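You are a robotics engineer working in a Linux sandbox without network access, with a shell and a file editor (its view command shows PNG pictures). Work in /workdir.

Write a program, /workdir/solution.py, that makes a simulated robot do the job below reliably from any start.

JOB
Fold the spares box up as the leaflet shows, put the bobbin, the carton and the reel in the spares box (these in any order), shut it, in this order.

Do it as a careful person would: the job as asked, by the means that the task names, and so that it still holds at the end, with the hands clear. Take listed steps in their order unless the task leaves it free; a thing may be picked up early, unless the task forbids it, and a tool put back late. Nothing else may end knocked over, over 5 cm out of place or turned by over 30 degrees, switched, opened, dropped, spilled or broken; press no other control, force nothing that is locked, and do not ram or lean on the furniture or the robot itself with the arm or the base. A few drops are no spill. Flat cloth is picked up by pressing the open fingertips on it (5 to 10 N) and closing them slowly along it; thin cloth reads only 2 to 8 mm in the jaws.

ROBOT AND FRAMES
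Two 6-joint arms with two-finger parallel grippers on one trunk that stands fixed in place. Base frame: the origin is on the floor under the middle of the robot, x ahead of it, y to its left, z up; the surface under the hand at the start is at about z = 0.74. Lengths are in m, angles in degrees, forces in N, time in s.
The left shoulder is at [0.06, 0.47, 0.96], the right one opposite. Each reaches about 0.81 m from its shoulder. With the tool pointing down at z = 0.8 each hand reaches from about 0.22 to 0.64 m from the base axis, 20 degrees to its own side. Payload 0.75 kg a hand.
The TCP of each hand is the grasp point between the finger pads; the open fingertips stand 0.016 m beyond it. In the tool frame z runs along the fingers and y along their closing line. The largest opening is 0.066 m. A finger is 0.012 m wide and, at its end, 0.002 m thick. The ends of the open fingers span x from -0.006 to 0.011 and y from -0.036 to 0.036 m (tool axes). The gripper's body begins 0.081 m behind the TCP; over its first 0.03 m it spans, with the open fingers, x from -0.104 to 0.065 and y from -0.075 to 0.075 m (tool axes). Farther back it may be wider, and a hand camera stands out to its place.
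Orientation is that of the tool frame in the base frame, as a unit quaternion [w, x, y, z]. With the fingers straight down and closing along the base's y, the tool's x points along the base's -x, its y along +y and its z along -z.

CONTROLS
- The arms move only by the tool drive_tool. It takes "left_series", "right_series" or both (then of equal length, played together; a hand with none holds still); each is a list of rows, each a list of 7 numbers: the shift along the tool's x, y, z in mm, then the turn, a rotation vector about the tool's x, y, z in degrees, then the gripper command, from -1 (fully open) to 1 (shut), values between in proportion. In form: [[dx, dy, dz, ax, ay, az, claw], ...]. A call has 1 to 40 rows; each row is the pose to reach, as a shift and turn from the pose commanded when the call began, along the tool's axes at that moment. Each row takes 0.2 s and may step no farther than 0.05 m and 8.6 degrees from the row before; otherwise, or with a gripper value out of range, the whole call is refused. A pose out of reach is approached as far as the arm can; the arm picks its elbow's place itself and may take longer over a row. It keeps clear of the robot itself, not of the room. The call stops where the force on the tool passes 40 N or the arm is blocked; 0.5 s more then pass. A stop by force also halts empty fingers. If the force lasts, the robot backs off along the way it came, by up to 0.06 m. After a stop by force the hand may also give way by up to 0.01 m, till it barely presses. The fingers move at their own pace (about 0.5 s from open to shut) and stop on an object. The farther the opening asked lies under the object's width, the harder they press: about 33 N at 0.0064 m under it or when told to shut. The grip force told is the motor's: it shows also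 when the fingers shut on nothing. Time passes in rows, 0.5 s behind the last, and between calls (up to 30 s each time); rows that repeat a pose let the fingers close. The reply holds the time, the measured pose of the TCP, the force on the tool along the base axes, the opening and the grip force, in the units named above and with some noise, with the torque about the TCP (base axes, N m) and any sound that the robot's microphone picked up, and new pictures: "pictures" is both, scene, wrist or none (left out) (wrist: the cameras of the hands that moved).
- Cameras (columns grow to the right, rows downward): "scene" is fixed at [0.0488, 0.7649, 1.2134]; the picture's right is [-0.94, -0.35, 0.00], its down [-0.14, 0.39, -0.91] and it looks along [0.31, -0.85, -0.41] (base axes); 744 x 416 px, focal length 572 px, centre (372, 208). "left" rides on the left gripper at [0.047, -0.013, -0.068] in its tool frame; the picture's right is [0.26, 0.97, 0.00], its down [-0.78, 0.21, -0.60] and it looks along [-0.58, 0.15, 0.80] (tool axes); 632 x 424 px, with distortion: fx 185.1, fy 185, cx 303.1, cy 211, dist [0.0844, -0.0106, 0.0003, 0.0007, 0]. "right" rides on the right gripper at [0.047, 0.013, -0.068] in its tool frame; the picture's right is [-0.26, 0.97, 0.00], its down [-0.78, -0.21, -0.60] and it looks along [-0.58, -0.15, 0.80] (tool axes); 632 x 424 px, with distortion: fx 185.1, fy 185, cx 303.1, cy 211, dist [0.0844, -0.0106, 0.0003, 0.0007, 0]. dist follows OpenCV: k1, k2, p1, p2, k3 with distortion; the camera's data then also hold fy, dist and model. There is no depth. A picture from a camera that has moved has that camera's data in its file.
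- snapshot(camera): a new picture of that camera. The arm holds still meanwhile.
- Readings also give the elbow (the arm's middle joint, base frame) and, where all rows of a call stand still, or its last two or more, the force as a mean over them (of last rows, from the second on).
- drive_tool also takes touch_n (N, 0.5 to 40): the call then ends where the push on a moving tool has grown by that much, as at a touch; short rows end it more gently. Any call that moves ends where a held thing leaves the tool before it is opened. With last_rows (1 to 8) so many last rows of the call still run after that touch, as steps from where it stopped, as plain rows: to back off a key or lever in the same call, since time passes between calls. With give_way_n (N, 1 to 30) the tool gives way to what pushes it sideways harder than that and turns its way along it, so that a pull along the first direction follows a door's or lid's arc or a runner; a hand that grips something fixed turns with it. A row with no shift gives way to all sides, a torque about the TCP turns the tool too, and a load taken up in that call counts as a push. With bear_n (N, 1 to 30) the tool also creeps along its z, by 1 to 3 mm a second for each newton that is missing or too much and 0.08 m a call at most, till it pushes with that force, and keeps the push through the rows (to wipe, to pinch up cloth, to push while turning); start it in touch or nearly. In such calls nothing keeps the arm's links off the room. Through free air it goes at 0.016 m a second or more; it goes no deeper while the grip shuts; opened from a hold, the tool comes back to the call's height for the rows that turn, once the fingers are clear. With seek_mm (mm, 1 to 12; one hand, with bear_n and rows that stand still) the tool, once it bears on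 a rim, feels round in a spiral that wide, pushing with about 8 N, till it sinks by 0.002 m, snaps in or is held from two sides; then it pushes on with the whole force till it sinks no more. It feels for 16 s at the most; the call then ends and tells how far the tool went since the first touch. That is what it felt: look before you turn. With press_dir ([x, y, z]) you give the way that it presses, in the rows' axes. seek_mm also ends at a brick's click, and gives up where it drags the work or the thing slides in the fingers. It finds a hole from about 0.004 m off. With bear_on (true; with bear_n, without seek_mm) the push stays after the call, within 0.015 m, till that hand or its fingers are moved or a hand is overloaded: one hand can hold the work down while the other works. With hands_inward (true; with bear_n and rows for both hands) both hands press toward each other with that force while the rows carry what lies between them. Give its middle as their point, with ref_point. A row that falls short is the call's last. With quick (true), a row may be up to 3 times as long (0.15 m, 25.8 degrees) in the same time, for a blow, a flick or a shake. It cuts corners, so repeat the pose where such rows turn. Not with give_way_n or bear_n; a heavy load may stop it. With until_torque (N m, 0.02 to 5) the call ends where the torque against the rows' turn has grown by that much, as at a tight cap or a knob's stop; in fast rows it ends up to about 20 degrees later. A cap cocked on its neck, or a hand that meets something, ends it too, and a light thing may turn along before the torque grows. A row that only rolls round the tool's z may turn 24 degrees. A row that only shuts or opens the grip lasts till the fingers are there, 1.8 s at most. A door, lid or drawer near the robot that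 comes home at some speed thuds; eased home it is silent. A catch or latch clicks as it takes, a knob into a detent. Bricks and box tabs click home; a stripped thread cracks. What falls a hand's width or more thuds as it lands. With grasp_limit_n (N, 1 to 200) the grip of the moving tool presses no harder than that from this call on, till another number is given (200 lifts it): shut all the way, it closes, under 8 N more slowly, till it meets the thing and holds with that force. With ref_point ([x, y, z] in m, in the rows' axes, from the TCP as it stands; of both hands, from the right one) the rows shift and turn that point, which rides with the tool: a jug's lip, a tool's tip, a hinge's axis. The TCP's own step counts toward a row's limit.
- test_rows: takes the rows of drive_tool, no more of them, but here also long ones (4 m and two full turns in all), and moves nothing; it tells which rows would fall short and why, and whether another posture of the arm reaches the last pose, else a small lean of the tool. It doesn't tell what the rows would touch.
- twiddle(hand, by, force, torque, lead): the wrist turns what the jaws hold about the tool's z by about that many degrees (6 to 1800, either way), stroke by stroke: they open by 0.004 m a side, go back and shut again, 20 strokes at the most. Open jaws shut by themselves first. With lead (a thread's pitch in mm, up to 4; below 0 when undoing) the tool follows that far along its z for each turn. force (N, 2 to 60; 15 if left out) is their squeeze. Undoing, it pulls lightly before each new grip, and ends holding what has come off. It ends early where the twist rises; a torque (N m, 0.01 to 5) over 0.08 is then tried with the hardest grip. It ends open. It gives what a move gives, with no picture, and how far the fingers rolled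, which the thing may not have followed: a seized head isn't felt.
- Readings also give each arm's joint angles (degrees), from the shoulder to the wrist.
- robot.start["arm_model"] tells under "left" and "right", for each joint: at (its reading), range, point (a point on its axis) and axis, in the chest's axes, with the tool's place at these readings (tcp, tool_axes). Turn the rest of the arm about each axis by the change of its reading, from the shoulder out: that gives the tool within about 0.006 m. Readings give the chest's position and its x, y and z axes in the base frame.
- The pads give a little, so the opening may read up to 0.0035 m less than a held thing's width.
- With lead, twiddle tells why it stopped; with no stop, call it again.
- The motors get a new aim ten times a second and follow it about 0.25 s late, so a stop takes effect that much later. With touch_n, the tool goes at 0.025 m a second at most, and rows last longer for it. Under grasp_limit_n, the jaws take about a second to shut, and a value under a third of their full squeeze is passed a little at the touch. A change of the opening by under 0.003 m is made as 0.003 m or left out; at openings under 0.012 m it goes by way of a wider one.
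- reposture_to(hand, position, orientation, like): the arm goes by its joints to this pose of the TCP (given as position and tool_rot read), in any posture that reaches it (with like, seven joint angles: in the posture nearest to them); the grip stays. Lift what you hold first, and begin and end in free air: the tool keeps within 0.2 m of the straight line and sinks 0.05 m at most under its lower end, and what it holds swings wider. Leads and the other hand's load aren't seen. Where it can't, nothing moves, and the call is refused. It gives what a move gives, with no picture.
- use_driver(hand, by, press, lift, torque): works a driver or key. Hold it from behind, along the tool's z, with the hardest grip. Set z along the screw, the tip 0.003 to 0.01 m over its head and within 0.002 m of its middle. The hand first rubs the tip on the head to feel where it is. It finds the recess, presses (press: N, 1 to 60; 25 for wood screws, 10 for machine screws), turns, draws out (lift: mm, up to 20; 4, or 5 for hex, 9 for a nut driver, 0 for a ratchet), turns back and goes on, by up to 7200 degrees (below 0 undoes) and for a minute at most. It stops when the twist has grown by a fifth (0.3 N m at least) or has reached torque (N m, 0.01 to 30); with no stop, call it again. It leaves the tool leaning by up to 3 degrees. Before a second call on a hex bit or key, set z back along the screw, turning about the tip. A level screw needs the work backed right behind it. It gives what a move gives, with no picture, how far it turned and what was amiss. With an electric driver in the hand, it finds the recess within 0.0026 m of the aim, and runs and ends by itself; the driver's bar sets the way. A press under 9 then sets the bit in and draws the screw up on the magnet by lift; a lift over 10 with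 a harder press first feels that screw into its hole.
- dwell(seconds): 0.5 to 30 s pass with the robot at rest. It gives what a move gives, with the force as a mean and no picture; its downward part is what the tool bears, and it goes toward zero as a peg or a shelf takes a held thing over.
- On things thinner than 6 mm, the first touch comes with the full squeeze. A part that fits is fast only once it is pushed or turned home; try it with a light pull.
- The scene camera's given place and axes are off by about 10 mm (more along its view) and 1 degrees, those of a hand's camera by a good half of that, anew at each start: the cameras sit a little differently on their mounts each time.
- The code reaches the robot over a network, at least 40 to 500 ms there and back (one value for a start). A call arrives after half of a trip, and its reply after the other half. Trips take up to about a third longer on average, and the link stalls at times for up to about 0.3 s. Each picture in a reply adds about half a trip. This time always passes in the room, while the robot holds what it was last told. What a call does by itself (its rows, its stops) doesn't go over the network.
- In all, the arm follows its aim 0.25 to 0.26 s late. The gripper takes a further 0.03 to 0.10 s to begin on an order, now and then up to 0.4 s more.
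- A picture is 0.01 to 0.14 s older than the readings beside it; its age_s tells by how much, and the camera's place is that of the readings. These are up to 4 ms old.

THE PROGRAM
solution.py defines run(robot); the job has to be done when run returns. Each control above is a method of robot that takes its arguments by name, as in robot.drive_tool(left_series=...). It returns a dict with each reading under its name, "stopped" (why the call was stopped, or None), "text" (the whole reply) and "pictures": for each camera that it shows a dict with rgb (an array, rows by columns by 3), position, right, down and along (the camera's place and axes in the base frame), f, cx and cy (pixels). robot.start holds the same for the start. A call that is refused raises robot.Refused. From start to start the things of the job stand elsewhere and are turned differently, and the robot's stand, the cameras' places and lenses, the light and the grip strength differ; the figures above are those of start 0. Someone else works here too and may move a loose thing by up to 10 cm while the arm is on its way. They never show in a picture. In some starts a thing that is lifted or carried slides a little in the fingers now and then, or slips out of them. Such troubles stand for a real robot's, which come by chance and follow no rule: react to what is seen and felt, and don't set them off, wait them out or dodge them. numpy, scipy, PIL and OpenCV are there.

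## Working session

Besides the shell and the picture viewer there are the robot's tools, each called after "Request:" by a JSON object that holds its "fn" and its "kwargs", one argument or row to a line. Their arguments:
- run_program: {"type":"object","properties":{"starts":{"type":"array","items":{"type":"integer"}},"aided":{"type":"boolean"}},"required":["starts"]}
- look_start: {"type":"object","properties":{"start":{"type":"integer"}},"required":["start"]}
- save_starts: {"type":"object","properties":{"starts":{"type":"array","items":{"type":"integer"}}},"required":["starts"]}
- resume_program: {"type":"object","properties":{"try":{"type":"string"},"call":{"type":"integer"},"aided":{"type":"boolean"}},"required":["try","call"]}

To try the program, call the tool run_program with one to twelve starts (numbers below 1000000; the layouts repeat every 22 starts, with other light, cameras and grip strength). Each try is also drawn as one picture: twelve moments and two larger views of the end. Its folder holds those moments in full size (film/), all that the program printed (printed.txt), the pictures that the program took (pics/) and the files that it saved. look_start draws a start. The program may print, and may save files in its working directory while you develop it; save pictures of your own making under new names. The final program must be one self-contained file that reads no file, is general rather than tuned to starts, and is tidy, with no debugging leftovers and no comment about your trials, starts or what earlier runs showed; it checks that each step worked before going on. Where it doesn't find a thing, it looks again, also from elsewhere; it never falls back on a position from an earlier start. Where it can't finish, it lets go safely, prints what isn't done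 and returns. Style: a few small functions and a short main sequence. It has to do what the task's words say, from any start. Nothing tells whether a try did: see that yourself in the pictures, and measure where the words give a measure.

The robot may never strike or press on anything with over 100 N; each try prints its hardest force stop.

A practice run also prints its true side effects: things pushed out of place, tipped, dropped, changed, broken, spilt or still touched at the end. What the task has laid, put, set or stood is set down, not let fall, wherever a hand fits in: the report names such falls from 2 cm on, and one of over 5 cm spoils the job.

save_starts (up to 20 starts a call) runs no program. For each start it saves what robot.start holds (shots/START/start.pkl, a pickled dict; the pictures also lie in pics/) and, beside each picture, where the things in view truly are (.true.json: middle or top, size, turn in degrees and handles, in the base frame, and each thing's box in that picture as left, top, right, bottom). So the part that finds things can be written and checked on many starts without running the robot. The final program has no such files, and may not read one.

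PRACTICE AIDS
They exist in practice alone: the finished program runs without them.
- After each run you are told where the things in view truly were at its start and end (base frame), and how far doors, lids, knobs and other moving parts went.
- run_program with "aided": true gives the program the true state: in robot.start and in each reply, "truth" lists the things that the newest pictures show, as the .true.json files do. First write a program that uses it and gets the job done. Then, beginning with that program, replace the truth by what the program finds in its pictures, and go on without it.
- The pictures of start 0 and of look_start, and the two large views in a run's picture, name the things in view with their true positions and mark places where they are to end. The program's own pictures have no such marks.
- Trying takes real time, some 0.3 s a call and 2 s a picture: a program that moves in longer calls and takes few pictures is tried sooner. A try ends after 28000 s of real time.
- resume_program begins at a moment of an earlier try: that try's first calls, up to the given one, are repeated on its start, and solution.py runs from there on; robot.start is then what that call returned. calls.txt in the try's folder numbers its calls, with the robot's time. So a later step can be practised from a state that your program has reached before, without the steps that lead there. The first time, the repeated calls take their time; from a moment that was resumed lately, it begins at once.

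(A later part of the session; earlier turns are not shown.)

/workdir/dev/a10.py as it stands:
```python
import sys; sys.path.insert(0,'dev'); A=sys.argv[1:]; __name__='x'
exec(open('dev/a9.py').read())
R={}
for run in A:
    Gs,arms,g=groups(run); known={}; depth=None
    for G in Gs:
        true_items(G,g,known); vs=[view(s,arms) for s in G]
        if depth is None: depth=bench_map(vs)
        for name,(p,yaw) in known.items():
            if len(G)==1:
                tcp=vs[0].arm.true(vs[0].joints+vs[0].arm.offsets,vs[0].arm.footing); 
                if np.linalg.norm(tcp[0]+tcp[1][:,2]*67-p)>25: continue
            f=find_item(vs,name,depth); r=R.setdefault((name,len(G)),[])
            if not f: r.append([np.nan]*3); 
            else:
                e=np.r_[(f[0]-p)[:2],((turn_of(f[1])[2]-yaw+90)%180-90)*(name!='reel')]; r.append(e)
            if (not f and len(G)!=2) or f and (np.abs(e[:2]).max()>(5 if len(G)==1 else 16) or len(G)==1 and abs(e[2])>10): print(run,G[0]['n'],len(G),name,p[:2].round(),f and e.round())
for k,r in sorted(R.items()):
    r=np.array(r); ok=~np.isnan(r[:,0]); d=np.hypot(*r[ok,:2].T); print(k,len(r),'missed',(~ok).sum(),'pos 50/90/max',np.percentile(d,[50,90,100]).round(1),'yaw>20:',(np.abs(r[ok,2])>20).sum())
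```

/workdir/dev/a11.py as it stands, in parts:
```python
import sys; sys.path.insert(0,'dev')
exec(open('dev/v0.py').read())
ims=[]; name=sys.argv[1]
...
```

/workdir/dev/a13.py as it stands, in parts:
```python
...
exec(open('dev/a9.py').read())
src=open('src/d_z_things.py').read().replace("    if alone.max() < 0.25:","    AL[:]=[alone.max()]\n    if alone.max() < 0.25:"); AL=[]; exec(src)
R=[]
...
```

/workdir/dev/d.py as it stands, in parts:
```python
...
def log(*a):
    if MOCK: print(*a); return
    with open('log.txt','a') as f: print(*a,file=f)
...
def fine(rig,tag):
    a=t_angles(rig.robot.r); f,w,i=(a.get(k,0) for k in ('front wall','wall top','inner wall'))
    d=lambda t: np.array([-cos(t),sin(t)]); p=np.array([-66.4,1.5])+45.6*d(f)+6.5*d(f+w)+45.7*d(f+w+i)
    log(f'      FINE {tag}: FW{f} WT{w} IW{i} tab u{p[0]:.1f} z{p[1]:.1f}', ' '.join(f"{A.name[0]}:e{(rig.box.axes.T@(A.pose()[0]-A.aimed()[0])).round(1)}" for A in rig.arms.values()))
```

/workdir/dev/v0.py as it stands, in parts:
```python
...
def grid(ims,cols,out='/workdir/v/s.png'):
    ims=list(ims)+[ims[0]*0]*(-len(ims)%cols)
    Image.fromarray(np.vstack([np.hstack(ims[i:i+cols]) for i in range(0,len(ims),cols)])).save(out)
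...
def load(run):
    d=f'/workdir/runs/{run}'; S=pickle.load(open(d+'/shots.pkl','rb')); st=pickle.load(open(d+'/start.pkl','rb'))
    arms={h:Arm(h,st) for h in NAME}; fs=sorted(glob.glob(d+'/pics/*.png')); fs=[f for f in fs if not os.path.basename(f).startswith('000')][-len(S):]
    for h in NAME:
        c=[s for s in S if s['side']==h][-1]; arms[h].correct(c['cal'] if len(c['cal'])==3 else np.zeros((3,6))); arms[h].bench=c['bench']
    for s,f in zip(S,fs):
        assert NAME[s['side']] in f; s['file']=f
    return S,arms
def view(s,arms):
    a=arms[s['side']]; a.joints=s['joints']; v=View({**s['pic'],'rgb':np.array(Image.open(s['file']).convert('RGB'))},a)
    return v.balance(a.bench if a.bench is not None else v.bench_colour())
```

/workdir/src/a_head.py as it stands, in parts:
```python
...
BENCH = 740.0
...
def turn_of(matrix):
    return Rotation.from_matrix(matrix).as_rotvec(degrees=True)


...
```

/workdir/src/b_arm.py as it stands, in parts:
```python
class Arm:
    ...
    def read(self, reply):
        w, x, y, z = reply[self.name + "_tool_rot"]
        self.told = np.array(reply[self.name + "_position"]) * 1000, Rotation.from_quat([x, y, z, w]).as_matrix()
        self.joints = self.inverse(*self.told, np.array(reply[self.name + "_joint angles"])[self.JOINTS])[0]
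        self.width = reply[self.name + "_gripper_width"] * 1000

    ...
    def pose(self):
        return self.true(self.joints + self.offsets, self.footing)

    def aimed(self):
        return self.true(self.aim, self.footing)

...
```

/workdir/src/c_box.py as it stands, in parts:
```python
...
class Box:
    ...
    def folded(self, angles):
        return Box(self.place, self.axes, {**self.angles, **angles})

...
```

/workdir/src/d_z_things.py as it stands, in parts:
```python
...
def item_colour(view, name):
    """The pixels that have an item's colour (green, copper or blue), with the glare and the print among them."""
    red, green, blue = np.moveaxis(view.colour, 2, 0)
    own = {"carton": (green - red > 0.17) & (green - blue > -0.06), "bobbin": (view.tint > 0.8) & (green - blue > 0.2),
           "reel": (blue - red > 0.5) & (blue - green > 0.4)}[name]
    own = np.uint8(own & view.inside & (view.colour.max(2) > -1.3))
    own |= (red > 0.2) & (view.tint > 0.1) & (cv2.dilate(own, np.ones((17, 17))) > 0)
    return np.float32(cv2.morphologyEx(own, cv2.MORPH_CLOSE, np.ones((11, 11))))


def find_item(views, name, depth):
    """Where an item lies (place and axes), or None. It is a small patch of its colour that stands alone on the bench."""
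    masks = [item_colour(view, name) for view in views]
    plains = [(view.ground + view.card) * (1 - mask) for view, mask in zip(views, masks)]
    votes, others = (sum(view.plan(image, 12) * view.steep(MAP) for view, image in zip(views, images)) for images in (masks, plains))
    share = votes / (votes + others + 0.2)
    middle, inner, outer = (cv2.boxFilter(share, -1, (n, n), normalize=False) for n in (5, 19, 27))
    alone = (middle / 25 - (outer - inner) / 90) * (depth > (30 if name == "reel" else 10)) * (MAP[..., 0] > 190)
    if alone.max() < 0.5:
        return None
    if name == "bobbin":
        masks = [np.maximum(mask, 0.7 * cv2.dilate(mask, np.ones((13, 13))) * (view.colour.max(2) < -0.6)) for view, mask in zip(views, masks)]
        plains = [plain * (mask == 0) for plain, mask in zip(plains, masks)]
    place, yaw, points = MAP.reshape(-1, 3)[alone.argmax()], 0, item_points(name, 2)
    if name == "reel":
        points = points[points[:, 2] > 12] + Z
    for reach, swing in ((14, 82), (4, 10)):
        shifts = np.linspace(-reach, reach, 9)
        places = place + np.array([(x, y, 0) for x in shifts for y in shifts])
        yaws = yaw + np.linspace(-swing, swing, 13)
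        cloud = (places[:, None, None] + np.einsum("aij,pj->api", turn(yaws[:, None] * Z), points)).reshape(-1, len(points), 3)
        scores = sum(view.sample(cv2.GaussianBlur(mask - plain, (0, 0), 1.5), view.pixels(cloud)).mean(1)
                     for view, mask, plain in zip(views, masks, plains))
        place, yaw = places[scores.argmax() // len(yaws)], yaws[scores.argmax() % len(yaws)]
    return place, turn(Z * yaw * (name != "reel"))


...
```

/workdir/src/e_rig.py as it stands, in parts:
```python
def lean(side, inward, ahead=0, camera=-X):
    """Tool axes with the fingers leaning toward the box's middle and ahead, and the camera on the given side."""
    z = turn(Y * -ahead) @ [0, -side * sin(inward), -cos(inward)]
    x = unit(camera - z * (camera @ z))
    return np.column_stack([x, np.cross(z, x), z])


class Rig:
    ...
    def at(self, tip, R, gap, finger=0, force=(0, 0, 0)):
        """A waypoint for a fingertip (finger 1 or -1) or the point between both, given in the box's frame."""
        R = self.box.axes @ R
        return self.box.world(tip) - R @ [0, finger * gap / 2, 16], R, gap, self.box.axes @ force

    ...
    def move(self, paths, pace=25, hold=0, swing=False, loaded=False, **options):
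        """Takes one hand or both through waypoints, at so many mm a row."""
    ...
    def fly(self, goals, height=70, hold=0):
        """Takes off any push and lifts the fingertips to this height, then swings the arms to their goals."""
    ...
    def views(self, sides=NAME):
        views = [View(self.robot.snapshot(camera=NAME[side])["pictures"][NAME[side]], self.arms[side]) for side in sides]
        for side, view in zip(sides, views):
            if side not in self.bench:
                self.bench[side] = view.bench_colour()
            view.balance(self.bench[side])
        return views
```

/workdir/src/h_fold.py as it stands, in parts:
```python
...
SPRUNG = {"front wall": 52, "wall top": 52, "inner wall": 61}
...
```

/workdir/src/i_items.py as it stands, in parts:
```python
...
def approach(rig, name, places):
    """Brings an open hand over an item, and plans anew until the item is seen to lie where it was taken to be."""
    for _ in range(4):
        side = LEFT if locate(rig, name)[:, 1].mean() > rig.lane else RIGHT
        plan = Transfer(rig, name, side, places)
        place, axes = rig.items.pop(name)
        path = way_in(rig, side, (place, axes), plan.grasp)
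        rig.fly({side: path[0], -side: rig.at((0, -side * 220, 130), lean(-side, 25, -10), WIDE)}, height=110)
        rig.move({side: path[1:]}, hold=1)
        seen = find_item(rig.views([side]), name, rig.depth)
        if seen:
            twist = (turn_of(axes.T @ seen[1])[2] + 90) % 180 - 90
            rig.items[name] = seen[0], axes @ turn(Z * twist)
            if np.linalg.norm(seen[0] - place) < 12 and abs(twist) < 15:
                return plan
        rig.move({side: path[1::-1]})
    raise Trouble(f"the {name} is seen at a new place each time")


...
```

```bash
cd /workdir && grep -a -A48 "== fold_front" runs/048_start30/log.txt | cut -c1-260; echo ...; grep -a -A22 "== pack bobbin" runs/048_start28/log.txt | cut -c1-160 | head -40; echo ...; grep -a -B12 -A3 "PRINT Went" runs/048_start39/log.txt | cut -c1-160
```

```text
== fold_front  (resume at 230) spot 266 22 0
231 t412 fly<grip_walls l:e[1 -2 1]F[-4 6 1]w43.9 r:e[4 1 1]F[-3 -6 0]w43.9  
  see [227] d[-1 0 0] err[-1.6 -0.9  0.2] 
234 t415 grip_walls<fold_front l:e[2 0 1]F[-3 7 2]w1.8 r:e[3 0 0]F[-4 -7 1]w1.8 LS=90 RS=90 
235 t418 carry<fold_front l:e[2 0 1]F[-6 6 2]w1.8 r:e[4 0 -1]F[-6 -7 1]w1.8 box[3 -1 0]  
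236 t421 rock<fold_front l:e[1 -1 0]F[0 0 4]w1.8 r:e[2 0 2]F[1 2 4]w1.8 box[-25 0 -1] tilt50 LFE=87 RFE=86 FW=48 
237 t422 wait<rock box[-25 0 -1] tilt50  
238 t424 rock<fold_front l:e[3 0 4]F[-8 9 7]w1.8 r:e[3 0 2]F[-7 -10 4]w1.8 box[2 0 -1] tilt2 LFE=84 RFE=83 FW=21 
239 t426 release_walls<fold_front l:e[0 0 -3]F[0 0 -4]w31.6 box[2 0 -1] tilt2 LS=80 
240 t427 fold_front r:e[4 1 2]F[-6 -8 10]w1.8 box[3 1 -1] tilt2 BW=3 
241 t430 fly<raise_front l:e[1 -1 0]F[3 -4 -5]w63.9 box[3 1 -1] tilt2  
242 t432 raise_front<fold_front l:e[2 0 1]F[-3 4 4]w63.9 box[3 2 -1] tilt2  
243 t435 raise_front<fold_front l:e[1 2 -2]F[-3 4 -3]w64.2 box[4 1 -1] tilt4 LFE=87 FW=80 RFE=89 
244 t437 raise_front<fold_front l:e[1 -2 1]F[0 0 -5]w63.9 box[4 2 -1] tilt1 RFE=86 LFE=84 FW=39 
245 t438 fly<roll_front l:e[2 0 1]F[-1 0 -5]w63.9 box[4 2 0] tilt1  
246 t442 fly<roll_front l:e[2 0 3]F[-1 6 0]w0.0 box[4 2 0] tilt1  
247 t445 work_front<roll_front l:e[0 -1 2]F[-4 7 2]w40.0 box[7 0 -1] IW=5 WT=6 LFE=87 FW=80 BW=0 RFE=89 
248 t447 work_front<roll_front l:e[3 -3 5]F[-2 5 6]w55.6 box[7 1 -1] LFE=98 WT=63 IW=15 FW=91 LS=84 RFE=92 
249 t448 work_front<lock_front l:e[2 -3 2]F[-4 3 5]w45.7 box[7 1 -1] WT=80 LS=88 
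250 t450 work_front<lock_front l:e[4 -1 3]F[-2 4 6]w42.1 box[7 1 -1] LFE=92 WT=98 IW=28 
251 t451 work_front<lock_front l:e[5 0 1]F[-2 4 6]w32.7 box[6 1 -1] IW=54 
252 t452 work_front<lock_front l:e[0 0 2]F[-9 10 9]w23.7 box[5 1 0] IW=61 
253 t454 work_front<lock_front l:e[1 0 2]F[-4 4 8]w21.5 box[6 0 0] IW=72 WT=88 
254 t455 work_front<lock_front l:e[0 0 2]F[1 -2 5]w15.1 box[6 0 -1] IW=96 WT=75 
255 t456 work_front<lock_front l:e[0 0 2]F[1 -1 4]w12.6 box[6 0 -1] IW=103 WT=71 
256 t458 work_front<lock_front l:e[-1 0 2]F[-2 2 0]w13.8 box[6 0 -1]  
257 t460 work_front<lock_front l:e[0 0 1]F[-1 2 1]w10.0 box[6 0 -1] IW=108 stopped in row 4 (left hand): the held thing left the tool; the commanded pose is now the measured one
258 t461 work_front<lock_front l:e[-1 -2 4]F[-3 2 0]w14.1 box[6 0 -1]  
259 t463 work_front<lock_front l:e[2 -2 4]F[5 -5 1]w8.5 box[8 0 -1]  
260 t464 work_front<lock_front l:e[1 -4 7]F[-5 5 2]w15.8 box[8 0 -1]  
261 t466 work_front<lock_front l:e[1 -1 -2]F[0 0 -5]w29.7 box[8 0 -1]  
262 t469 fly<lock_front l:e[2 -2 3]F[-2 3 -1]w0.0 box[8 0 -1]  
263 t471 lock_front<fold_front l:e[0 1 -1]F[2 0 15]w0.0 box[7 0 -1] IW=69 LFE=88 WT=54 FW=52 RFE=88 
264 t473 fly<catch_front l:e[2 1 0]F[1 0 -4]w0.0 box[7 0 -1] IW=62 LS=84 
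265 t476 fly<catch_front l:e[-1 1 -1]F[3 -7 -4]w62.1 box[7 0 -1]  
266 t478 work_front<catch_front l:e[-26 0 9]F[1 -1 2]w62.1 box[7 0 -1]  
    left hand out of reach, approached as far as the arm can: row 5 (row 5: the arm would meet the robot's body; short by 0.008 m and 0.0 degrees)
PRINT Went wrong: fold_front: a pose is out of reach
267 t480 let_go l:e[-3 4 -9]F[2 -6 -4]w66.0 box[7 0 -1]  
268 t482 let_go r:e[1 0 -2]F[0 0 -3]w17.8 box[7 0 -1] RS=83 RFE=84 
269 t486 fly<park l:e[-2 1 -7]F[-5 3 1]w66.0 r:e[-2 0 0]F[5 4 -1]w66.0 box[7 0 -1]  
  see [244] d[6 1 -1] err[-1.3  0.4  0. ] 
272 t488 fly<grip_walls l:e[-2 1 -9]F[-5 6 0]w43.9 r:e[-1 1 2]F[-6 -6 1]w44.1  
  see [237] d[-1 0 0] err[-2.3  0.7  0. ] 
275 t491 grip_walls<fold_front l:e[-3 2 -10]F[-6 7 2]w1.8 r:e[0 2 1]F[-6 -9 1]w1.8 box[3 2 0] LS=90 RS=90 RFE=87 IW=58 WT=48 
276 t492 carry<fold_front l:e[-3 2 -12]F[5 -8 -2]w1.8 r:e[1 2 0]F[9 10 -1]w1.8 box[3 2 0]  
277 t494 release_walls<fold_front l:e[-2 3 -13]F[1 0 -4]w32.1 LS=80 LFE=84 
278 t495 fold_front r:e[0 1 3]F[2 0 6]w1.8  
279 t496 fly<catch_front l:e[-2 2 -14]F[-1 -1 -4]w32.1  
...
== pack bobbin (resume at 276) spot 362 29 2
277 t535 fly<approach l:e[0 0 -1]F[0 0 -4]w66.0 r:e[1 1 -1]F[-1 -1 -4]w65.6  
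278 t539 fly<approach l:e[-2 -1 0]F[6 -5 -2]w66.0 r:e[-1 -3 1]F[6 3 -2]w65.6  
279 t541 approach<transfer l:e[-2 0 0]F[1 -1 4]w66.0  
  item bobbin not found in 1 views
281 t543 approach<transfer l:e[-2 0 1]F[-1 0 -4]w66.0  
282 t544 fly<locate l:e[-1 1 0]F[0 -1 -4]w66.0 r:e[1 -3 0]F[-1 0 -4]w65.6  
283 t549 fly<locate l:e[-1 -1 0]F[-5 4 -1]w66.0 r:e[1 1 4]F[-5 -3 0]w65.6  
  plan bobbin 309 237 tilt0 gy-180 way1 -> 334 54 2 4s
286 t558 fly<approach l:e[1 0 0]F[5 -6 -1]w66.0 r:e[-1 0 2]F[4 3 -2]w65.6  
287 t560 approach<transfer l:e[-1 1 -1]F[1 -1 3]w66.0  
  item bobbin not found in 1 views
289 t562 approach<transfer l:e[1 -2 2]F[0 0 -6]w66.0  
290 t563 fly<locate l:e[0 -1 2]F[-1 1 -4]w66.0 r:e[0 0 2]F[-1 1 -4]w65.6  
291 t568 fly<locate l:e[0 -1 0]F[-6 4 0]w66.0 r:e[0 0 4]F[-5 -4 0]w65.6  
  plan bobbin 309 238 tilt0 gy-180 way1 -> 334 54 2 6s
294 t578 fly<approach l:e[1 0 0]F[6 -5 -2]w66.0 r:e[1 0 2]F[6 2 -2]w65.6  
295 t580 approach<transfer l:e[1 -1 0]F[1 -1 3]w66.0  
  item bobbin not found in 1 views
297 t582 approach<transfer l:e[2 -1 3]F[0 0 -4]w66.0  
298 t583 fly<locate l:e[2 -1 1]F[0 -1 -4]w66.0 r:e[2 0 1]F[0 0 -5]w65.6  
299 t588 fly<locate l:e[1 0 0]F[-6 3 -2]w66.0 r:e[1 2 3]F[-5 -3 -1]w65.6  
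  item reel not found in 2 views
...
341 t724 transfer<pack l:e[-2 2 -4]F[-1 0 1]w39.1  
342 t726 transfer<pack l:e[-1 0 -4]F[0 0 -3]w39.1  
343 t733 fly<park l:e[-1 1 0]F[6 -5 -2]w65.2 r:e[2 3 2]F[-3 -3 2]w65.9  
  see [372] d[0 0 0] err[-0.9 -0.4 -0. ] 
  plan reel 484 -223 tilt-12 gy0 way1 -> 360 -72 -93 5s
== pack reel (resume at 345) spot 362 -37 -3
346 t741 fly<approach l:e[1 2 1]F[1 -1 -3]w65.2 r:e[1 2 -1]F[0 -1 -4]w65.9  
347 t743 fly<approach l:e[-3 0 1]F[6 -4 -2]w65.2 r:e[0 3 2]F[-5 -4 1]w65.9  
348 t745 approach<transfer r:e[2 4 5]F[-2 0 2]w65.9  
  item reel n1 err[-1 0 0]
350 t747 settle<transfer r:e[1 3 2]F[-5 -2 2]w65.9 reel=(414,-239,749,0,0) 
351 t750 transfer<pack r:e[3 1 -1]F[-4 -3 1]w0.0 reel=(397,-242,749,0,0) 
PRINT Went wrong: pack reel: the reel is not in the fingers
352 t752 let_go r:e[-4 0 -4]F[5 4 -3]w0.0  
353 t753 fly<park r:e[-1 2 -3]F[0 -1 -4]w0.0  
354 t755 fly<park l:e[-1 -3 4]F[-5 4 1]w65.2 r:e[-1 -2 -1]F[5 4 -4]w65.9  
```

```bash
cd /workdir && for k in 28 37 39 40 41 25 33; do echo "-- $k"; grep -a -E "lock_front|heard" runs/048_start$k/log.txt | grep -a -v "^  *see" | sed -E 's/work_front<//; s/ t[0-9]+ / /; s/stopped in row.*/STOP/; s/lock_front//' | cut -c1-110 | sed -n '4,17p'; done
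```

```text
-- 28
219  l:e[1 0 1]F[-8 10 6]w25.2 box[3 2 0] LFE=90 
220  l:e[1 0 1]F[-1 4 14]w20.7 box[4 2 0] WT=84 
221  l:e[1 -1 1]F[2 -3 6]w15.6 box[5 1 0] WT=75 
222  l:e[0 -1 0]F[-1 0 0]w11.2 box[5 1 -1]  STOP
223  l:e[0 -2 0]F[1 -3 -2]w13.9 box[5 1 0]  
224  l:e[0 -1 -1]F[5 -6 -1]w10.5 box[5 2 -1] WT=80 
225  l:e[-2 -1 -1]F[-1 -1 -1]w14.3 box[4 2 0]  
226  l:e[0 0 -1]F[5 -6 1]w8.5 box[3 3 0]  
    heard: click, click
227  l:e[0 -2 3]F[-4 4 0]w15.6 box[5 2 -1]  
228  l:e[1 0 -1]F[2 0 -4]w29.6 box[5 2 -1]  
229 fly< l:e[0 -2 2]F[-1 0 -1]w0.0 box[5 2 -1]  
230 <fold_front l:e[0 2 1]F[2 1 22]w0.0 box[5 2 -1] WT=88 
-- 37
235  r:e[1 1 2]F[-7 -7 9]w24.4 box[4 -4 0] RFE=90 IW=60 
236  r:e[2 1 2]F[-3 -1 10]w21.4 box[5 -4 0] IW=73 WT=88 
237  r:e[1 0 2]F[1 2 6]w15.9 box[5 -4 0] IW=93 WT=76 
238  r:e[1 0 2]F[2 4 1]w13.1 box[5 -4 0] IW=102 WT=72 
239  r:e[0 0 2]F[-5 -4 0]w14.5 box[5 -4 0]  
240  r:e[0 0 2]F[-2 -3 1]w8.3 box[5 -4 0] IW=106 WT=75 STOP
241  r:e[-1 2 3]F[-1 -2 1]w14.3 box[5 -4 0] IW=103 
242  r:e[1 2 3]F[2 3 0]w8.5 box[6 -3 0]  
243  r:e[0 4 5]F[-4 -3 1]w15.6 box[6 -3 0]  
244  r:e[2 1 1]F[0 0 -4]w29.7 box[6 -3 0] WT=78 
245 fly< r:e[1 2 4]F[-2 -2 -1]w0.0 box[6 -4 0] LS=89 
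246 <fold_front r:e[-1 -1 0]F[0 0 17]w0.0 box[6 -4 0] WT=86 IW=93 
    heard: click, click
-- 39
254  r:e[1 0 3]F[-8 -10 7]w24.1 box[6 0 0] RFE=90 IW=58 
255  r:e[2 0 3]F[-2 -4 13]w22.2 box[6 1 0] IW=64 WT=95 
256  r:e[1 0 3]F[2 0 9]w17.5 box[6 1 0] IW=85 WT=81 
257  r:e[1 0 2]F[1 0 8]w12.9 box[6 1 0] IW=102 WT=72 
258  r:e[0 0 3]F[-2 -3 1]w14.8 box[7 0 0] IW=96 WT=75 
259  r:e[1 0 3]F[-2 -2 4]w8.4 box[8 1 1] IW=110 WT=70 STOP
260  r:e[0 1 3]F[2 2 -2]w8.4 box[7 1 0]  
261  r:e[-1 1 2]F[-2 -3 1]w14.4 box[7 1 0] IW=107 
262  r:e[0 1 2]F[6 7 0]w8.7 box[7 1 0]  
263  r:e[1 4 7]F[-4 -4 0]w16.0 box[8 1 0]  
264  r:e[1 0 0]F[0 0 -4]w29.8 box[8 1 0]  
265 fly< r:e[2 4 5]F[0 0 -1]w0.0 box[8 1 0]  
266 <fold_front r:e[-1 -2 0]F[-2 -5 23]w0.0 box[8 1 0]  
270  r:e[1 0 -1]F[-3 -5 2]w45.8 box[8 1 0]  
-- 40
212  l:e[0 1 2]F[-6 8 8]w24.3 box[5 1 1]  
213  l:e[1 0 2]F[-1 2 11]w20.3 box[5 1 1] WT=85 
214  l:e[0 0 2]F[2 -1 7]w15.8 box[5 1 1] WT=75 
215  l:e[-1 0 1]F[1 0 -1]w11.3 box[6 1 1]  STOP
216  l:e[-2 -1 1]F[0 0 0]w14.2 box[6 1 1] WT=78 
217  l:e[0 -1 1]F[6 -6 -1]w10.6 box[6 1 1]  
218  l:e[-2 -1 2]F[-3 4 0]w13.7 box[6 1 1]  
219  l:e[1 -1 2]F[5 -7 0]w9.0 box[6 1 1]  
    heard: click, click
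220  l:e[1 -3 5]F[-4 6 1]w16.0 box[6 1 1]  
221  l:e[1 0 0]F[0 1 -4]w30.1 box[6 1 1]  
222 fly< l:e[0 -2 4]F[-3 3 0]w0.0 box[6 1 1]  
223 <fold_front l:e[-1 2 0]F[-1 2 19]w0.0 box[6 1 1] WT=86 
-- 41
249  l:e[0 0 2]F[-9 12 8]w23.9 box[4 1 1] LFE=90 IW=60 
250  l:e[1 0 2]F[0 2 10]w20.9 box[4 1 1] IW=76 WT=86 
251  l:e[0 0 2]F[2 -3 6]w15.1 box[5 1 1] IW=97 WT=74 LS=88 
252  l:e[0 0 1]F[0 0 0]w11.2 box[5 1 0] IW=107 WT=71 STOP
253  l:e[-1 0 2]F[0 0 0]w14.1 box[5 1 0]  
254  l:e[-1 -1 2]F[3 -3 -2]w10.1 box[5 1 0] IW=103 WT=76 
255  l:e[-2 -1 2]F[-3 4 -1]w14.1 box[5 1 0]  
256  l:e[0 -1 2]F[5 -6 0]w8.5 box[5 1 0]  
257  l:e[0 -3 5]F[-5 4 0]w16.7 box[5 1 0]  
258  l:e[2 0 -1]F[0 0 -4]w29.5 box[5 1 0]  
259 fly< l:e[1 -3 3]F[-1 2 0]w0.0 box[5 1 0]  
260 <fold_front l:e[0 1 -1]F[0 2 18]w0.0 box[5 1 0] WT=85 IW=94 
    heard: click, click
-- 25
252  l:e[1 1 2]F[-7 10 7]w24.9 box[4 2 0] IW=59 
253  l:e[2 0 2]F[-1 1 9]w22.6 box[4 2 0] IW=66 WT=94 
254  l:e[1 1 2]F[2 -1 6]w16.9 box[4 2 0] IW=90 WT=78 
255  l:e[1 0 2]F[2 -1 5]w13.1 box[4 2 0] IW=101 WT=72 
256  l:e[0 1 2]F[-3 4 1]w14.4 box[4 2 0]  
257  l:e[1 1 1]F[3 -3 4]w12.5 box[5 2 0] IW=104 
258  l:e[0 1 2]F[-4 5 1]w14.4 box[5 2 0]  
259  l:e[1 1 1]F[5 -4 -1]w9.1 box[5 2 0] WT=75 
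260  l:e[1 0 4]F[-5 6 2]w16.3 box[5 2 0]  
261  l:e[2 2 -4]F[0 1 -5]w30.4 box[5 2 0]  
262 fly< l:e[2 -1 0]F[-2 2 -1]w0.0 box[5 2 0]  
263 <fold_front l:e[2 2 -1]F[1 0 19]w0.0 box[5 2 0] WT=86 IW=94 
    heard: click, click
-- 33
273  r:e[0 -1 3]F[-9 -11 10]w23.6 box[6 0 0]  
274  r:e[1 -1 3]F[-2 -3 14]w21.4 box[7 0 0] IW=71 WT=90 
275  r:e[2 -1 2]F[1 2 8]w18.7 box[7 0 0] IW=82 FW=88 WT=83 
276  r:e[0 -1 2]F[-2 0 0]w12.8 box[7 0 0] IW=102 WT=72 
277  r:e[-1 -1 2]F[-4 -4 0]w14.0 box[7 0 0]  
278  r:e[0 -1 2]F[0 0 -1]w12.1 box[7 0 0] IW=108 STOP
279  r:e[-2 1 3]F[-3 -3 1]w14.4 box[7 0 0]  
280  r:e[0 1 3]F[5 5 1]w8.8 box[7 0 0]  
281  r:e[0 4 6]F[-4 -6 2]w16.0 box[7 0 0] IW=104 WT=75 
282  r:e[1 1 -1]F[1 0 -3]w30.0 box[7 0 0]  
283 fly< r:e[1 3 4]F[-3 -3 -1]w0.0 box[7 0 0]  
284 <fold_front r:e[-1 -2 0]F[1 0 19]w0.0 box[7 0 0] WT=85 IW=94 
    heard: click, click
```

```bash
cd /workdir && cat > dev/a14.py <<'E'
import sys; sys.path.insert(0,'dev')
exec(open('dev/v0.py').read())
ims=[]; name=sys.argv[1]
for a in sys.argv[2:]:
    run,n=a.split(':'); S,arms=load(run); s=[s for s in S if s['n']==int(n)][0]
    v=view(s,arms); im=np.uint8(np.clip(np.exp(v.log)-8,0,255)).copy(); m=item_colour(v,name)>0; im2=im.copy(); im2[m]=(255,0,255)
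    cv2.putText(im,a,(2,14),0,.5,(255,255,0)); ims+=[im,im2]
grid(ims,2)
E
python3 dev/a14.py bobbin 048_start28:280 048_start28:288; grep -a -E "item bobbin|plan bobbin" runs/048_start28/log.txt | tail -8
```

```text
  plan bobbin 306 234 tilt0 gy-180 way1 -> 333 54 2 4s
  item bobbin not found in 1 views
  item bobbin n2 err[-9 -8 -2]
  plan bobbin 306 234 tilt0 gy-180 way1 -> 333 54 2 4s
  item bobbin not found in 1 views
  plan bobbin 315 242 tilt0 gy-180 way1 -> 333 54 2 4s
  item bobbin n1 err[2 0 -0]
  item bobbin not found in 2 views
```

View /workdir/v/s.png

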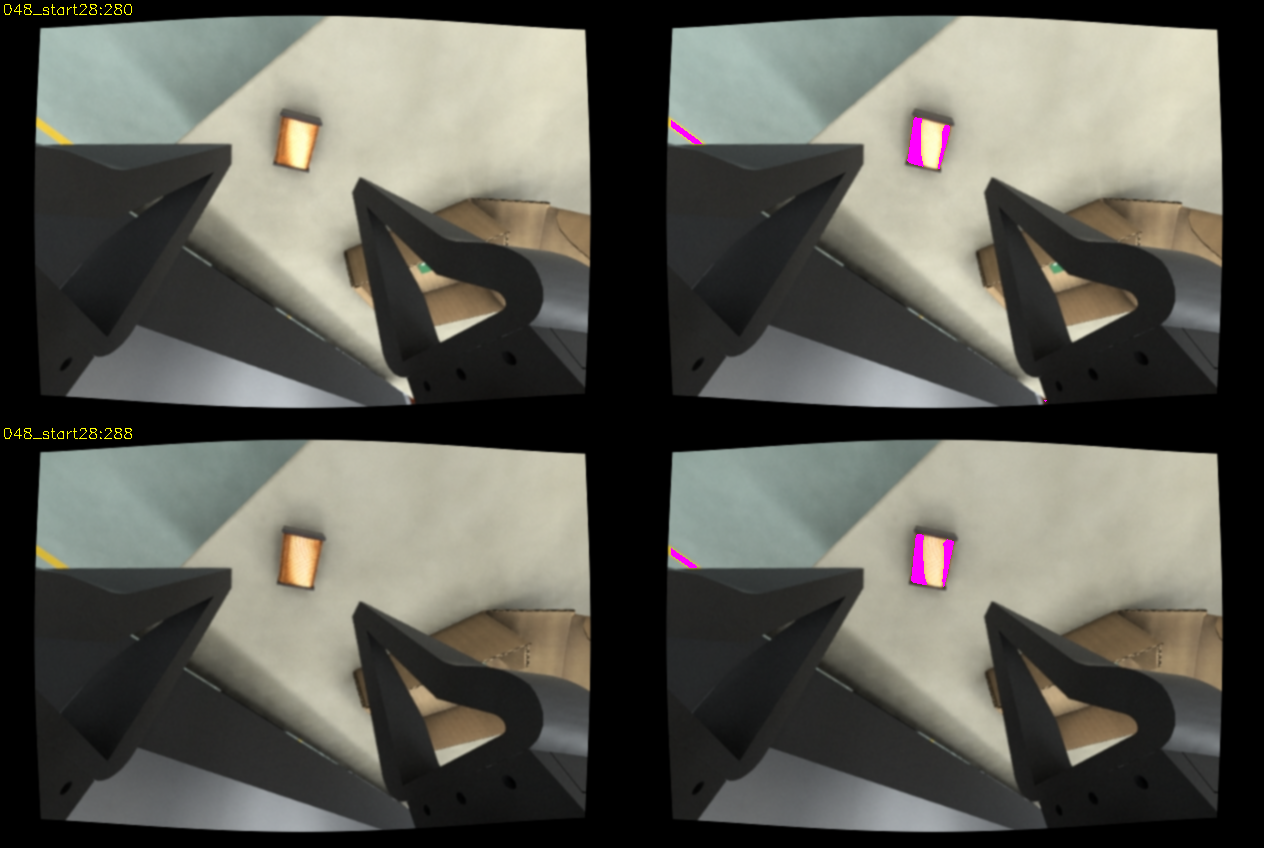

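```bash
cd /workdir && python3 - <<'E'
p='src/d_z_things.py'; s=open(p).read()
s=s.replace('''    return np.float32(cv2.morphologyEx(own, cv2.MORPH_CLOSE, np.ones((11, 11))))''','''    size = 2 * int(11 * view.focal[0] / max(view.place[2] - BENCH, 100)) + 1
    return np.float32(cv2.morphologyEx(own, cv2.MORPH_CLOSE, np.ones((size, size))))''')
open(p,'w').write(s)
E
(python3 dev/a10.py 047_start1 044_start21 047_start3 047_start9 047_start11 048_start28 048_start30 048_start37 048_start39 > v/o1.txt 2>&1 &  python3 dev/a10.py 047_start13 047_start16 041_start5 040_start7 040_start20 048_start40 048_start41 048_start25 048_start33 > v/o2.txt 2>&1; wait); cat v/o1.txt v/o2.txt
```

```text
047_start11 36 1 bobbin [623. 120.] [ 9. -1.  1.]
047_start11 41 1 bobbin [623. 120.] [ 9. -1.  1.]
048_start37 21 1 bobbin [425.  96.] [ -0.   1. -90.]
048_start37 26 1 bobbin [425.  96.] [ -0.   1. -90.]
('bobbin', 1) 58 missed 0 pos 50/90/max [1.6 2.5 8.9] yaw>20: 2
('bobbin', 2) 187 missed 35 pos 50/90/max [ 3.   7.6 13.3] yaw>20: 8
('bobbin', 12) 9 missed 0 pos 50/90/max [1.6 2.1 2.3] yaw>20: 0
('carton', 1) 14 missed 0 pos 50/90/max [1.8 3.2 3.5] yaw>20: 0
('carton', 2) 187 missed 5 pos 50/90/max [ 1.   2.5 13.7] yaw>20: 0
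('carton', 12) 9 missed 0 pos 50/90/max [1.3 1.8 2. ] yaw>20: 0
('reel', 1) 7 missed 0 pos 50/90/max [1.1 2.5 2.5] yaw>20: 0
('reel', 2) 187 missed 45 pos 50/90/max [1.2 2.8 4.5] yaw>20: 0
('reel', 12) 9 missed 0 pos 50/90/max [0.8 1.7 1.8] yaw>20: 0
048_start25 313 1 bobbin [493. 217.] [  3.   8. -88.]
048_start33 36 1 bobbin [623. 121.] [ 9. -1.  2.]
('bobbin', 1) 18 missed 0 pos 50/90/max [2.  4.8 9.3] yaw>20: 1
('bobbin', 2) 148 missed 18 pos 50/90/max [2.9 6.5 9.9] yaw>20: 31
('bobbin', 12) 9 missed 0 pos 50/90/max [1.7 2.6 3.4] yaw>20: 0
('carton', 1) 10 missed 0 pos 50/90/max [1.6 3.2 4.7] yaw>20: 0
('carton', 2) 148 missed 7 pos 50/90/max [1.4 3.  8.4] yaw>20: 1
('carton', 12) 9 missed 0 pos 50/90/max [1.2 2.5 3.1] yaw>20: 0
('reel', 1) 6 missed 0 pos 50/90/max [2.2 3.6 3.8] yaw>20: 0
('reel', 2) 148 missed 37 pos 50/90/max [1.4 3.2 4.7] yaw>20: 0
('reel', 12) 9 missed 0 pos 50/90/max [1.6 2.8 3.8] yaw>20: 0
```

```bash
cd /workdir && python3 dev/a14.py bobbin 048_start37:21 048_start25:313 048_start33:36; grep -a -B3 -A12 "^314 " runs/048_start25/log.txt | cut -c1-150;  grep -a -A14 "^20 " runs/048_start37/log.txt | cut -c1-150
```

```text
311 t675 fly<approach l:e[1 0 -2]F[-8 6 0]w65.9 r:e[-2 1 1]F[5 3 -1]w65.7  
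312 t677 approach<transfer l:e[1 1 -2]F[2 -2 4]w65.9  
  item bobbin n1 err[-8 1 -1]
314 t679 settle<transfer l:e[1 1 -1]F[2 -1 3]w65.9  
315 t683 transfer<pack l:e[-1 0 -2]F[-3 2 5]w27.4  
316 t684 transfer<pack l:e[-4 2 -8]F[-1 1 -5]w27.4 bobbin=(486,215,775,-1,1) 
317 t689 transfer<pack l:e[0 2 -1]F[-4 7 1]w27.4 bobbin=(335,56,812,3,0) 
318 t690 transfer<pack l:e[0 1 -1]F[1 -3 1]w27.4 bobbin=(335,55,764,3,0) 
319 t692 transfer<pack l:e[-1 2 -1]F[2 0 9]w27.4 bobbin=(334,56,752,3,0) 
320 t693 transfer<pack l:e[-2 3 -4]F[2 -2 2]w39.3  
321 t695 transfer<pack l:e[-1 1 -3]F[0 1 -4]w39.3  
322 t701 fly<park l:e[1 0 -2]F[6 -4 -2]w65.2 r:e[2 5 2]F[-5 -3 1]w65.7  
  see [381] d[0 0 0] err[-0.1  0.6 -0.2] 
  plan reel 409 -154 tilt0 gy-115 way1 -> 361 6 2 4s
== pack reel (resume at 324) spot 360 32 2
325 t708 fly<approach l:e[1 2 -2]F[0 0 -5]w65.2 r:e[-1 3 -2]F[-1 0 -4]w65.7  
20 t41 approach<transfer l:e[-1 -3 2]F[-2 6 2]w66.0  
  item bobbin n1 err[0 1 -90]
22 t44 approach<transfer l:e[-2 0 1]F[3 -6 -3]w66.0  
  plan bobbin 424 97 tilt-24 gy-180 way0 -> 400 148 180 9s
23 t50 fly<approach l:e[-3 1 0]F[1 -4 -4]w66.0  
24 t51 fly<approach l:e[-3 0 4]F[1 -2 1]w66.0 r:e[2 -2 -1]F[-4 1 1]w66.0  
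25 t53 approach<transfer l:e[1 1 3]F[-3 6 2]w66.0  
  item bobbin n1 err[0 1 -90]
27 t55 settle<transfer l:e[1 0 4]F[-2 6 3]w66.0  
28 t58 transfer<set_aside l:e[1 -2 -1]F[-1 6 3]w35.0  
29 t60 transfer<set_aside l:e[1 -2 -4]F[1 -2 -4]w35.0 bobbin=(420,95,778,-133,0) 
30 t62 transfer<set_aside l:e[-3 0 -3]F[2 -6 -5]w35.0 bobbin=(392,146,779,-91,1) 
31 t63 transfer<set_aside l:e[-3 1 -1]F[0 -2 2]w35.0 bobbin=(391,147,759,-91,1) 
32 t64 transfer<set_aside l:e[-3 1 0]F[-3 4 12]w35.0 bobbin=(390,147,749,-91,0) 
33 t66 transfer<set_aside l:e[-3 2 -3]F[1 4 2]w46.7  
```

View /workdir/v/s.png

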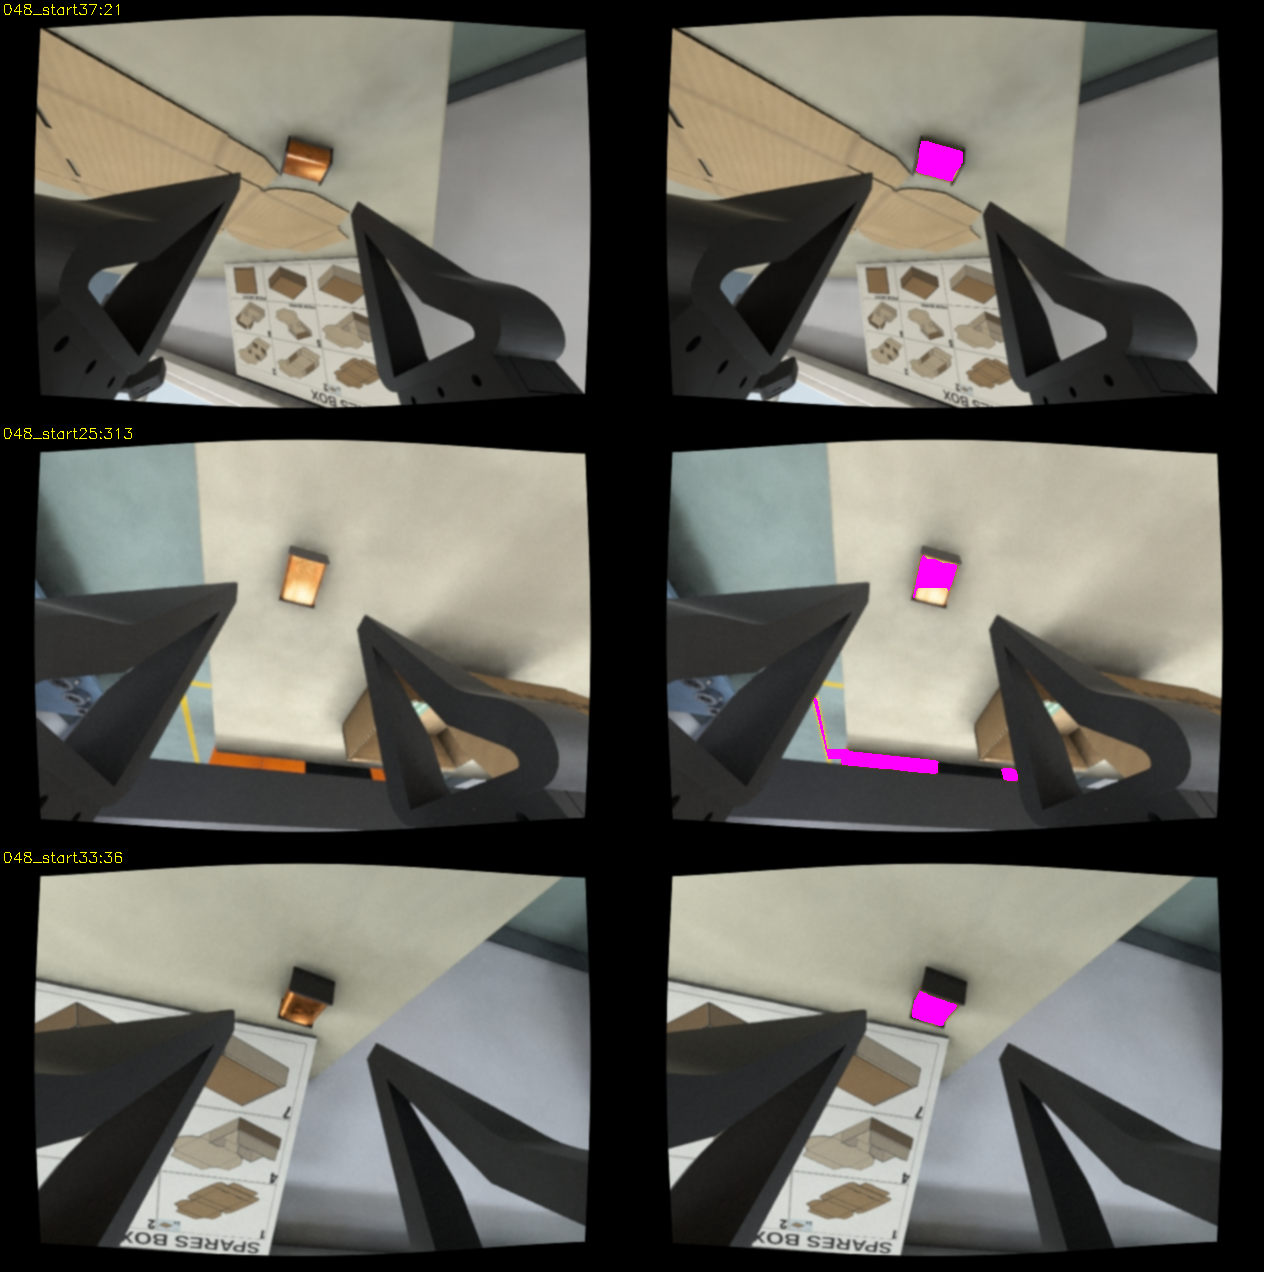

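```bash
cd /workdir && python3 - <<'E'
def sub(p,a,b,n=1):
    s=open(p).read(); assert s.count(a)>=1,(p,a); open(p,'w').write(s.replace(a,b) if n==0 else s.replace(a,b,n))
s=open('src/d_z_things.py').read()
sub('src/d_z_things.py',s[s.index('    own |= (red > 0.2)'):s.index('def find_item')],'''    patch = np.ones((2 * int(11 * view.focal[0] / max(view.place[2] - BENCH, 100)) + 1,) * 2)
    own |= ((red > 0.2) | (view.log[..., 0] > 5.52)) & (view.tint > 0.1) & (cv2.dilate(own, patch) > 0)
    return np.float32(cv2.morphologyEx(own, cv2.MORPH_CLOSE, patch))


''')
sub('src/i_items.py','''            twist = (turn_of(axes.T @ seen[1])[2] + 90) % 180 - 90
''','''            half = 90 if name == "carton" else 45
            twist = (turn_of(axes.T @ seen[1])[2] + half) % (2 * half) - half
''')
E
(python3 dev/a10.py 047_start1 044_start21 047_start3 047_start9 047_start11 048_start28 048_start30 048_start37 048_start39 > v/o1.txt 2>&1 &  python3 dev/a10.py 047_start13 047_start16 041_start5 040_start7 040_start20 048_start40 048_start41 048_start25 048_start33 > v/o2.txt 2>&1; wait); cat v/o1.txt v/o2.txt | grep -v "12)"; grep -a -E "== fold_front" runs/048_start39/log.txt;  grep -a -A22 "^266 " runs/048_start39/log.txt | cut -c1-150
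```

```text
047_start11 36 1 bobbin [623. 120.] [ 9. -1.  1.]
047_start11 41 1 bobbin [623. 120.] [ 9. -1.  1.]
048_start37 21 1 bobbin [425.  96.] [ -0.   1. -90.]
048_start37 26 1 bobbin [425.  96.] [ -0.   1. -90.]
('bobbin', 1) 58 missed 0 pos 50/90/max [1.6 2.5 8.9] yaw>20: 2
('bobbin', 2) 187 missed 35 pos 50/90/max [ 2.6  6.2 10.4] yaw>20: 8
('carton', 1) 14 missed 0 pos 50/90/max [1.8 3.2 3.5] yaw>20: 0
('carton', 2) 187 missed 5 pos 50/90/max [ 1.   2.5 13.7] yaw>20: 0
('reel', 1) 7 missed 0 pos 50/90/max [1.1 2.5 2.5] yaw>20: 0
('reel', 2) 187 missed 45 pos 50/90/max [1.2 2.8 4.5] yaw>20: 0
048_start33 36 1 bobbin [623. 121.] [ 9. -1.  2.]
('bobbin', 1) 18 missed 0 pos 50/90/max [2.  2.9 9.3] yaw>20: 0
('bobbin', 2) 148 missed 18 pos 50/90/max [2.7 6.4 9. ] yaw>20: 29
('carton', 1) 10 missed 0 pos 50/90/max [1.6 3.2 4.7] yaw>20: 0
('carton', 2) 148 missed 7 pos 50/90/max [1.4 3.  8.4] yaw>20: 1
('reel', 1) 6 missed 0 pos 50/90/max [2.2 3.6 3.8] yaw>20: 0
('reel', 2) 148 missed 37 pos 50/90/max [1.4 3.2 4.7] yaw>20: 0
== fold_front  (resume at 232) spot 268 -35 -1
266 t540 lock_front<fold_front r:e[-1 -2 0]F[-2 -5 23]w0.0 box[8 1 0]  
267 t542 fly<catch_front r:e[1 1 0]F[0 0 -4]w0.0 box[8 1 0]  
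268 t546 fly<catch_front r:e[0 -1 0]F[2 5 -2]w61.7 box[8 1 0]  
269 t548 work_front<catch_front r:e[1 2 3]F[-3 -5 2]w53.8 box[8 1 0]  
270 t550 work_front<lock_front r:e[1 0 -1]F[-3 -5 2]w45.8 box[8 1 0]  
271 t551 work_front<lock_front r:e[0 -2 -3]F[-4 -6 2]w41.6 box[8 1 0]  
272 t552 work_front<lock_front r:e[0 0 -2]F[-4 -5 3]w32.5 box[8 1 0]  
273 t554 work_front<lock_front r:e[0 1 1]F[-6 -5 1]w22.6 box[8 1 0]  
274 t556 work_front<lock_front r:e[1 1 0]F[2 2 0]w17.7 box[10 2 1]  
275 t558 work_front<lock_front r:e[-1 -1 -2]F[4 4 -1]w13.9 box[8 1 0] IW=104 
276 t559 work_front<lock_front r:e[-1 0 -3]F[4 4 0]w12.0 box[7 1 -1]  
277 t561 work_front<lock_front r:e[-3 0 -3]F[-1 -1 -1]w14.6 box[7 1 0]  
278 t563 work_front<lock_front r:e[-1 0 -2]F[4 5 0]w10.8 box[7 1 0] IW=107 
279 t564 work_front<lock_front r:e[-2 0 -2]F[-2 -1 -2]w13.9 box[7 1 0]  
280 t566 work_front<lock_front r:e[0 0 -2]F[5 5 0]w9.1 box[7 1 -1] WT=73 
281 t568 work_front<lock_front r:e[0 3 2]F[-3 -4 0]w16.3 box[8 1 0] IW=104 
282 t570 work_front<lock_front r:e[1 1 -2]F[1 1 -4]w30.2 box[8 1 0]  
283 t573 fly<lock_front r:e[1 2 1]F[0 -1 -2]w0.0 box[8 1 0] WT=76 
284 t575 lock_front<fold_front r:e[-1 -3 -2]F[0 -2 17]w0.0 box[8 1 0] WT=85 IW=94 
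    heard: click, click
285 t577 fly<park r:e[0 -1 1]F[0 0 -5]w0.0 box[8 1 0]  
286 t579 fly<park r:e[-1 0 -1]F[6 4 -3]w65.9 box[8 1 0]  
287 t581 release_walls<fold_front l:e[0 0 0]F[2 -3 -4]w31.9 box[8 1 0]  
```

```bash
cd /workdir && cat > dev/e20.py <<'E'
RESUME=['048_start30','048_start39']
_wf=work_front
def work_front(rig,side,pace,hold,*points):
    _wf(rig,side,pace,hold,*points); fine(rig,str(tuple(round(c) for c in points[-1])))
def lock_front(rig, side):
    work_front(rig, side, 8, 1, (-27, 46, 46, 20, 3))
    work_front(rig, side, 8, 1, (-27, 36, 45, 15, 4), (-30, 26, 42, 10, 4))
    work_front(rig, side, 8, 1, (-35, 18, 37, 4, 4), (-40, 11, 32, 0, 4))
    rig.box = rig.box.folded(SPRUNG)
    holder = rig.arms[-side]
    outside = -68 + (holder.pose()[0] - holder.aimed()[0]) @ rig.box.axes[:, 0]
    log('outside',outside)
    for gap in (22, 18, 14, 11, 14, 10, 14, 8, 16):
        work_front(rig, side, 8, 3, (outside + gap, 9, gap, 0))
    work_front(rig, side, 25, 0, (outside + 20, 9, 30, 0), (outside + 20, 70, 30, 0))
    seat = [rig.at((outside + 7, side * 20, z), lean(side, 20), 0, force=Z * -press) for z, press in ((75, 0), (56,0),(52, 0), (51,3),(50,6),(49,10),(48, 16))]
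    rig.fly({side: seat[0]})
    rig.views([side])
    for s in seat[1:]:
        rig.move({side: [s]}, hold=1); fine(rig,'seat'); rig.views([side])
    raise SystemExit
_run=run
def run(robot):
    try: _run(robot)
    except SystemExit: pass
E
./b dev/d.py dev/e20.py; sed -n '1,3p;229,233p' runs/048_start30/calls.txt | cut -c1-150
```

```text
1 1.2 s drive_tool
2 1.3 s snapshot
3 1.5 s snapshot
229 409.5 s snapshot
230 409.7 s snapshot
231 412.2 s drive_tool
232 412.3 s snapshot
233 412.5 s snapshot
```

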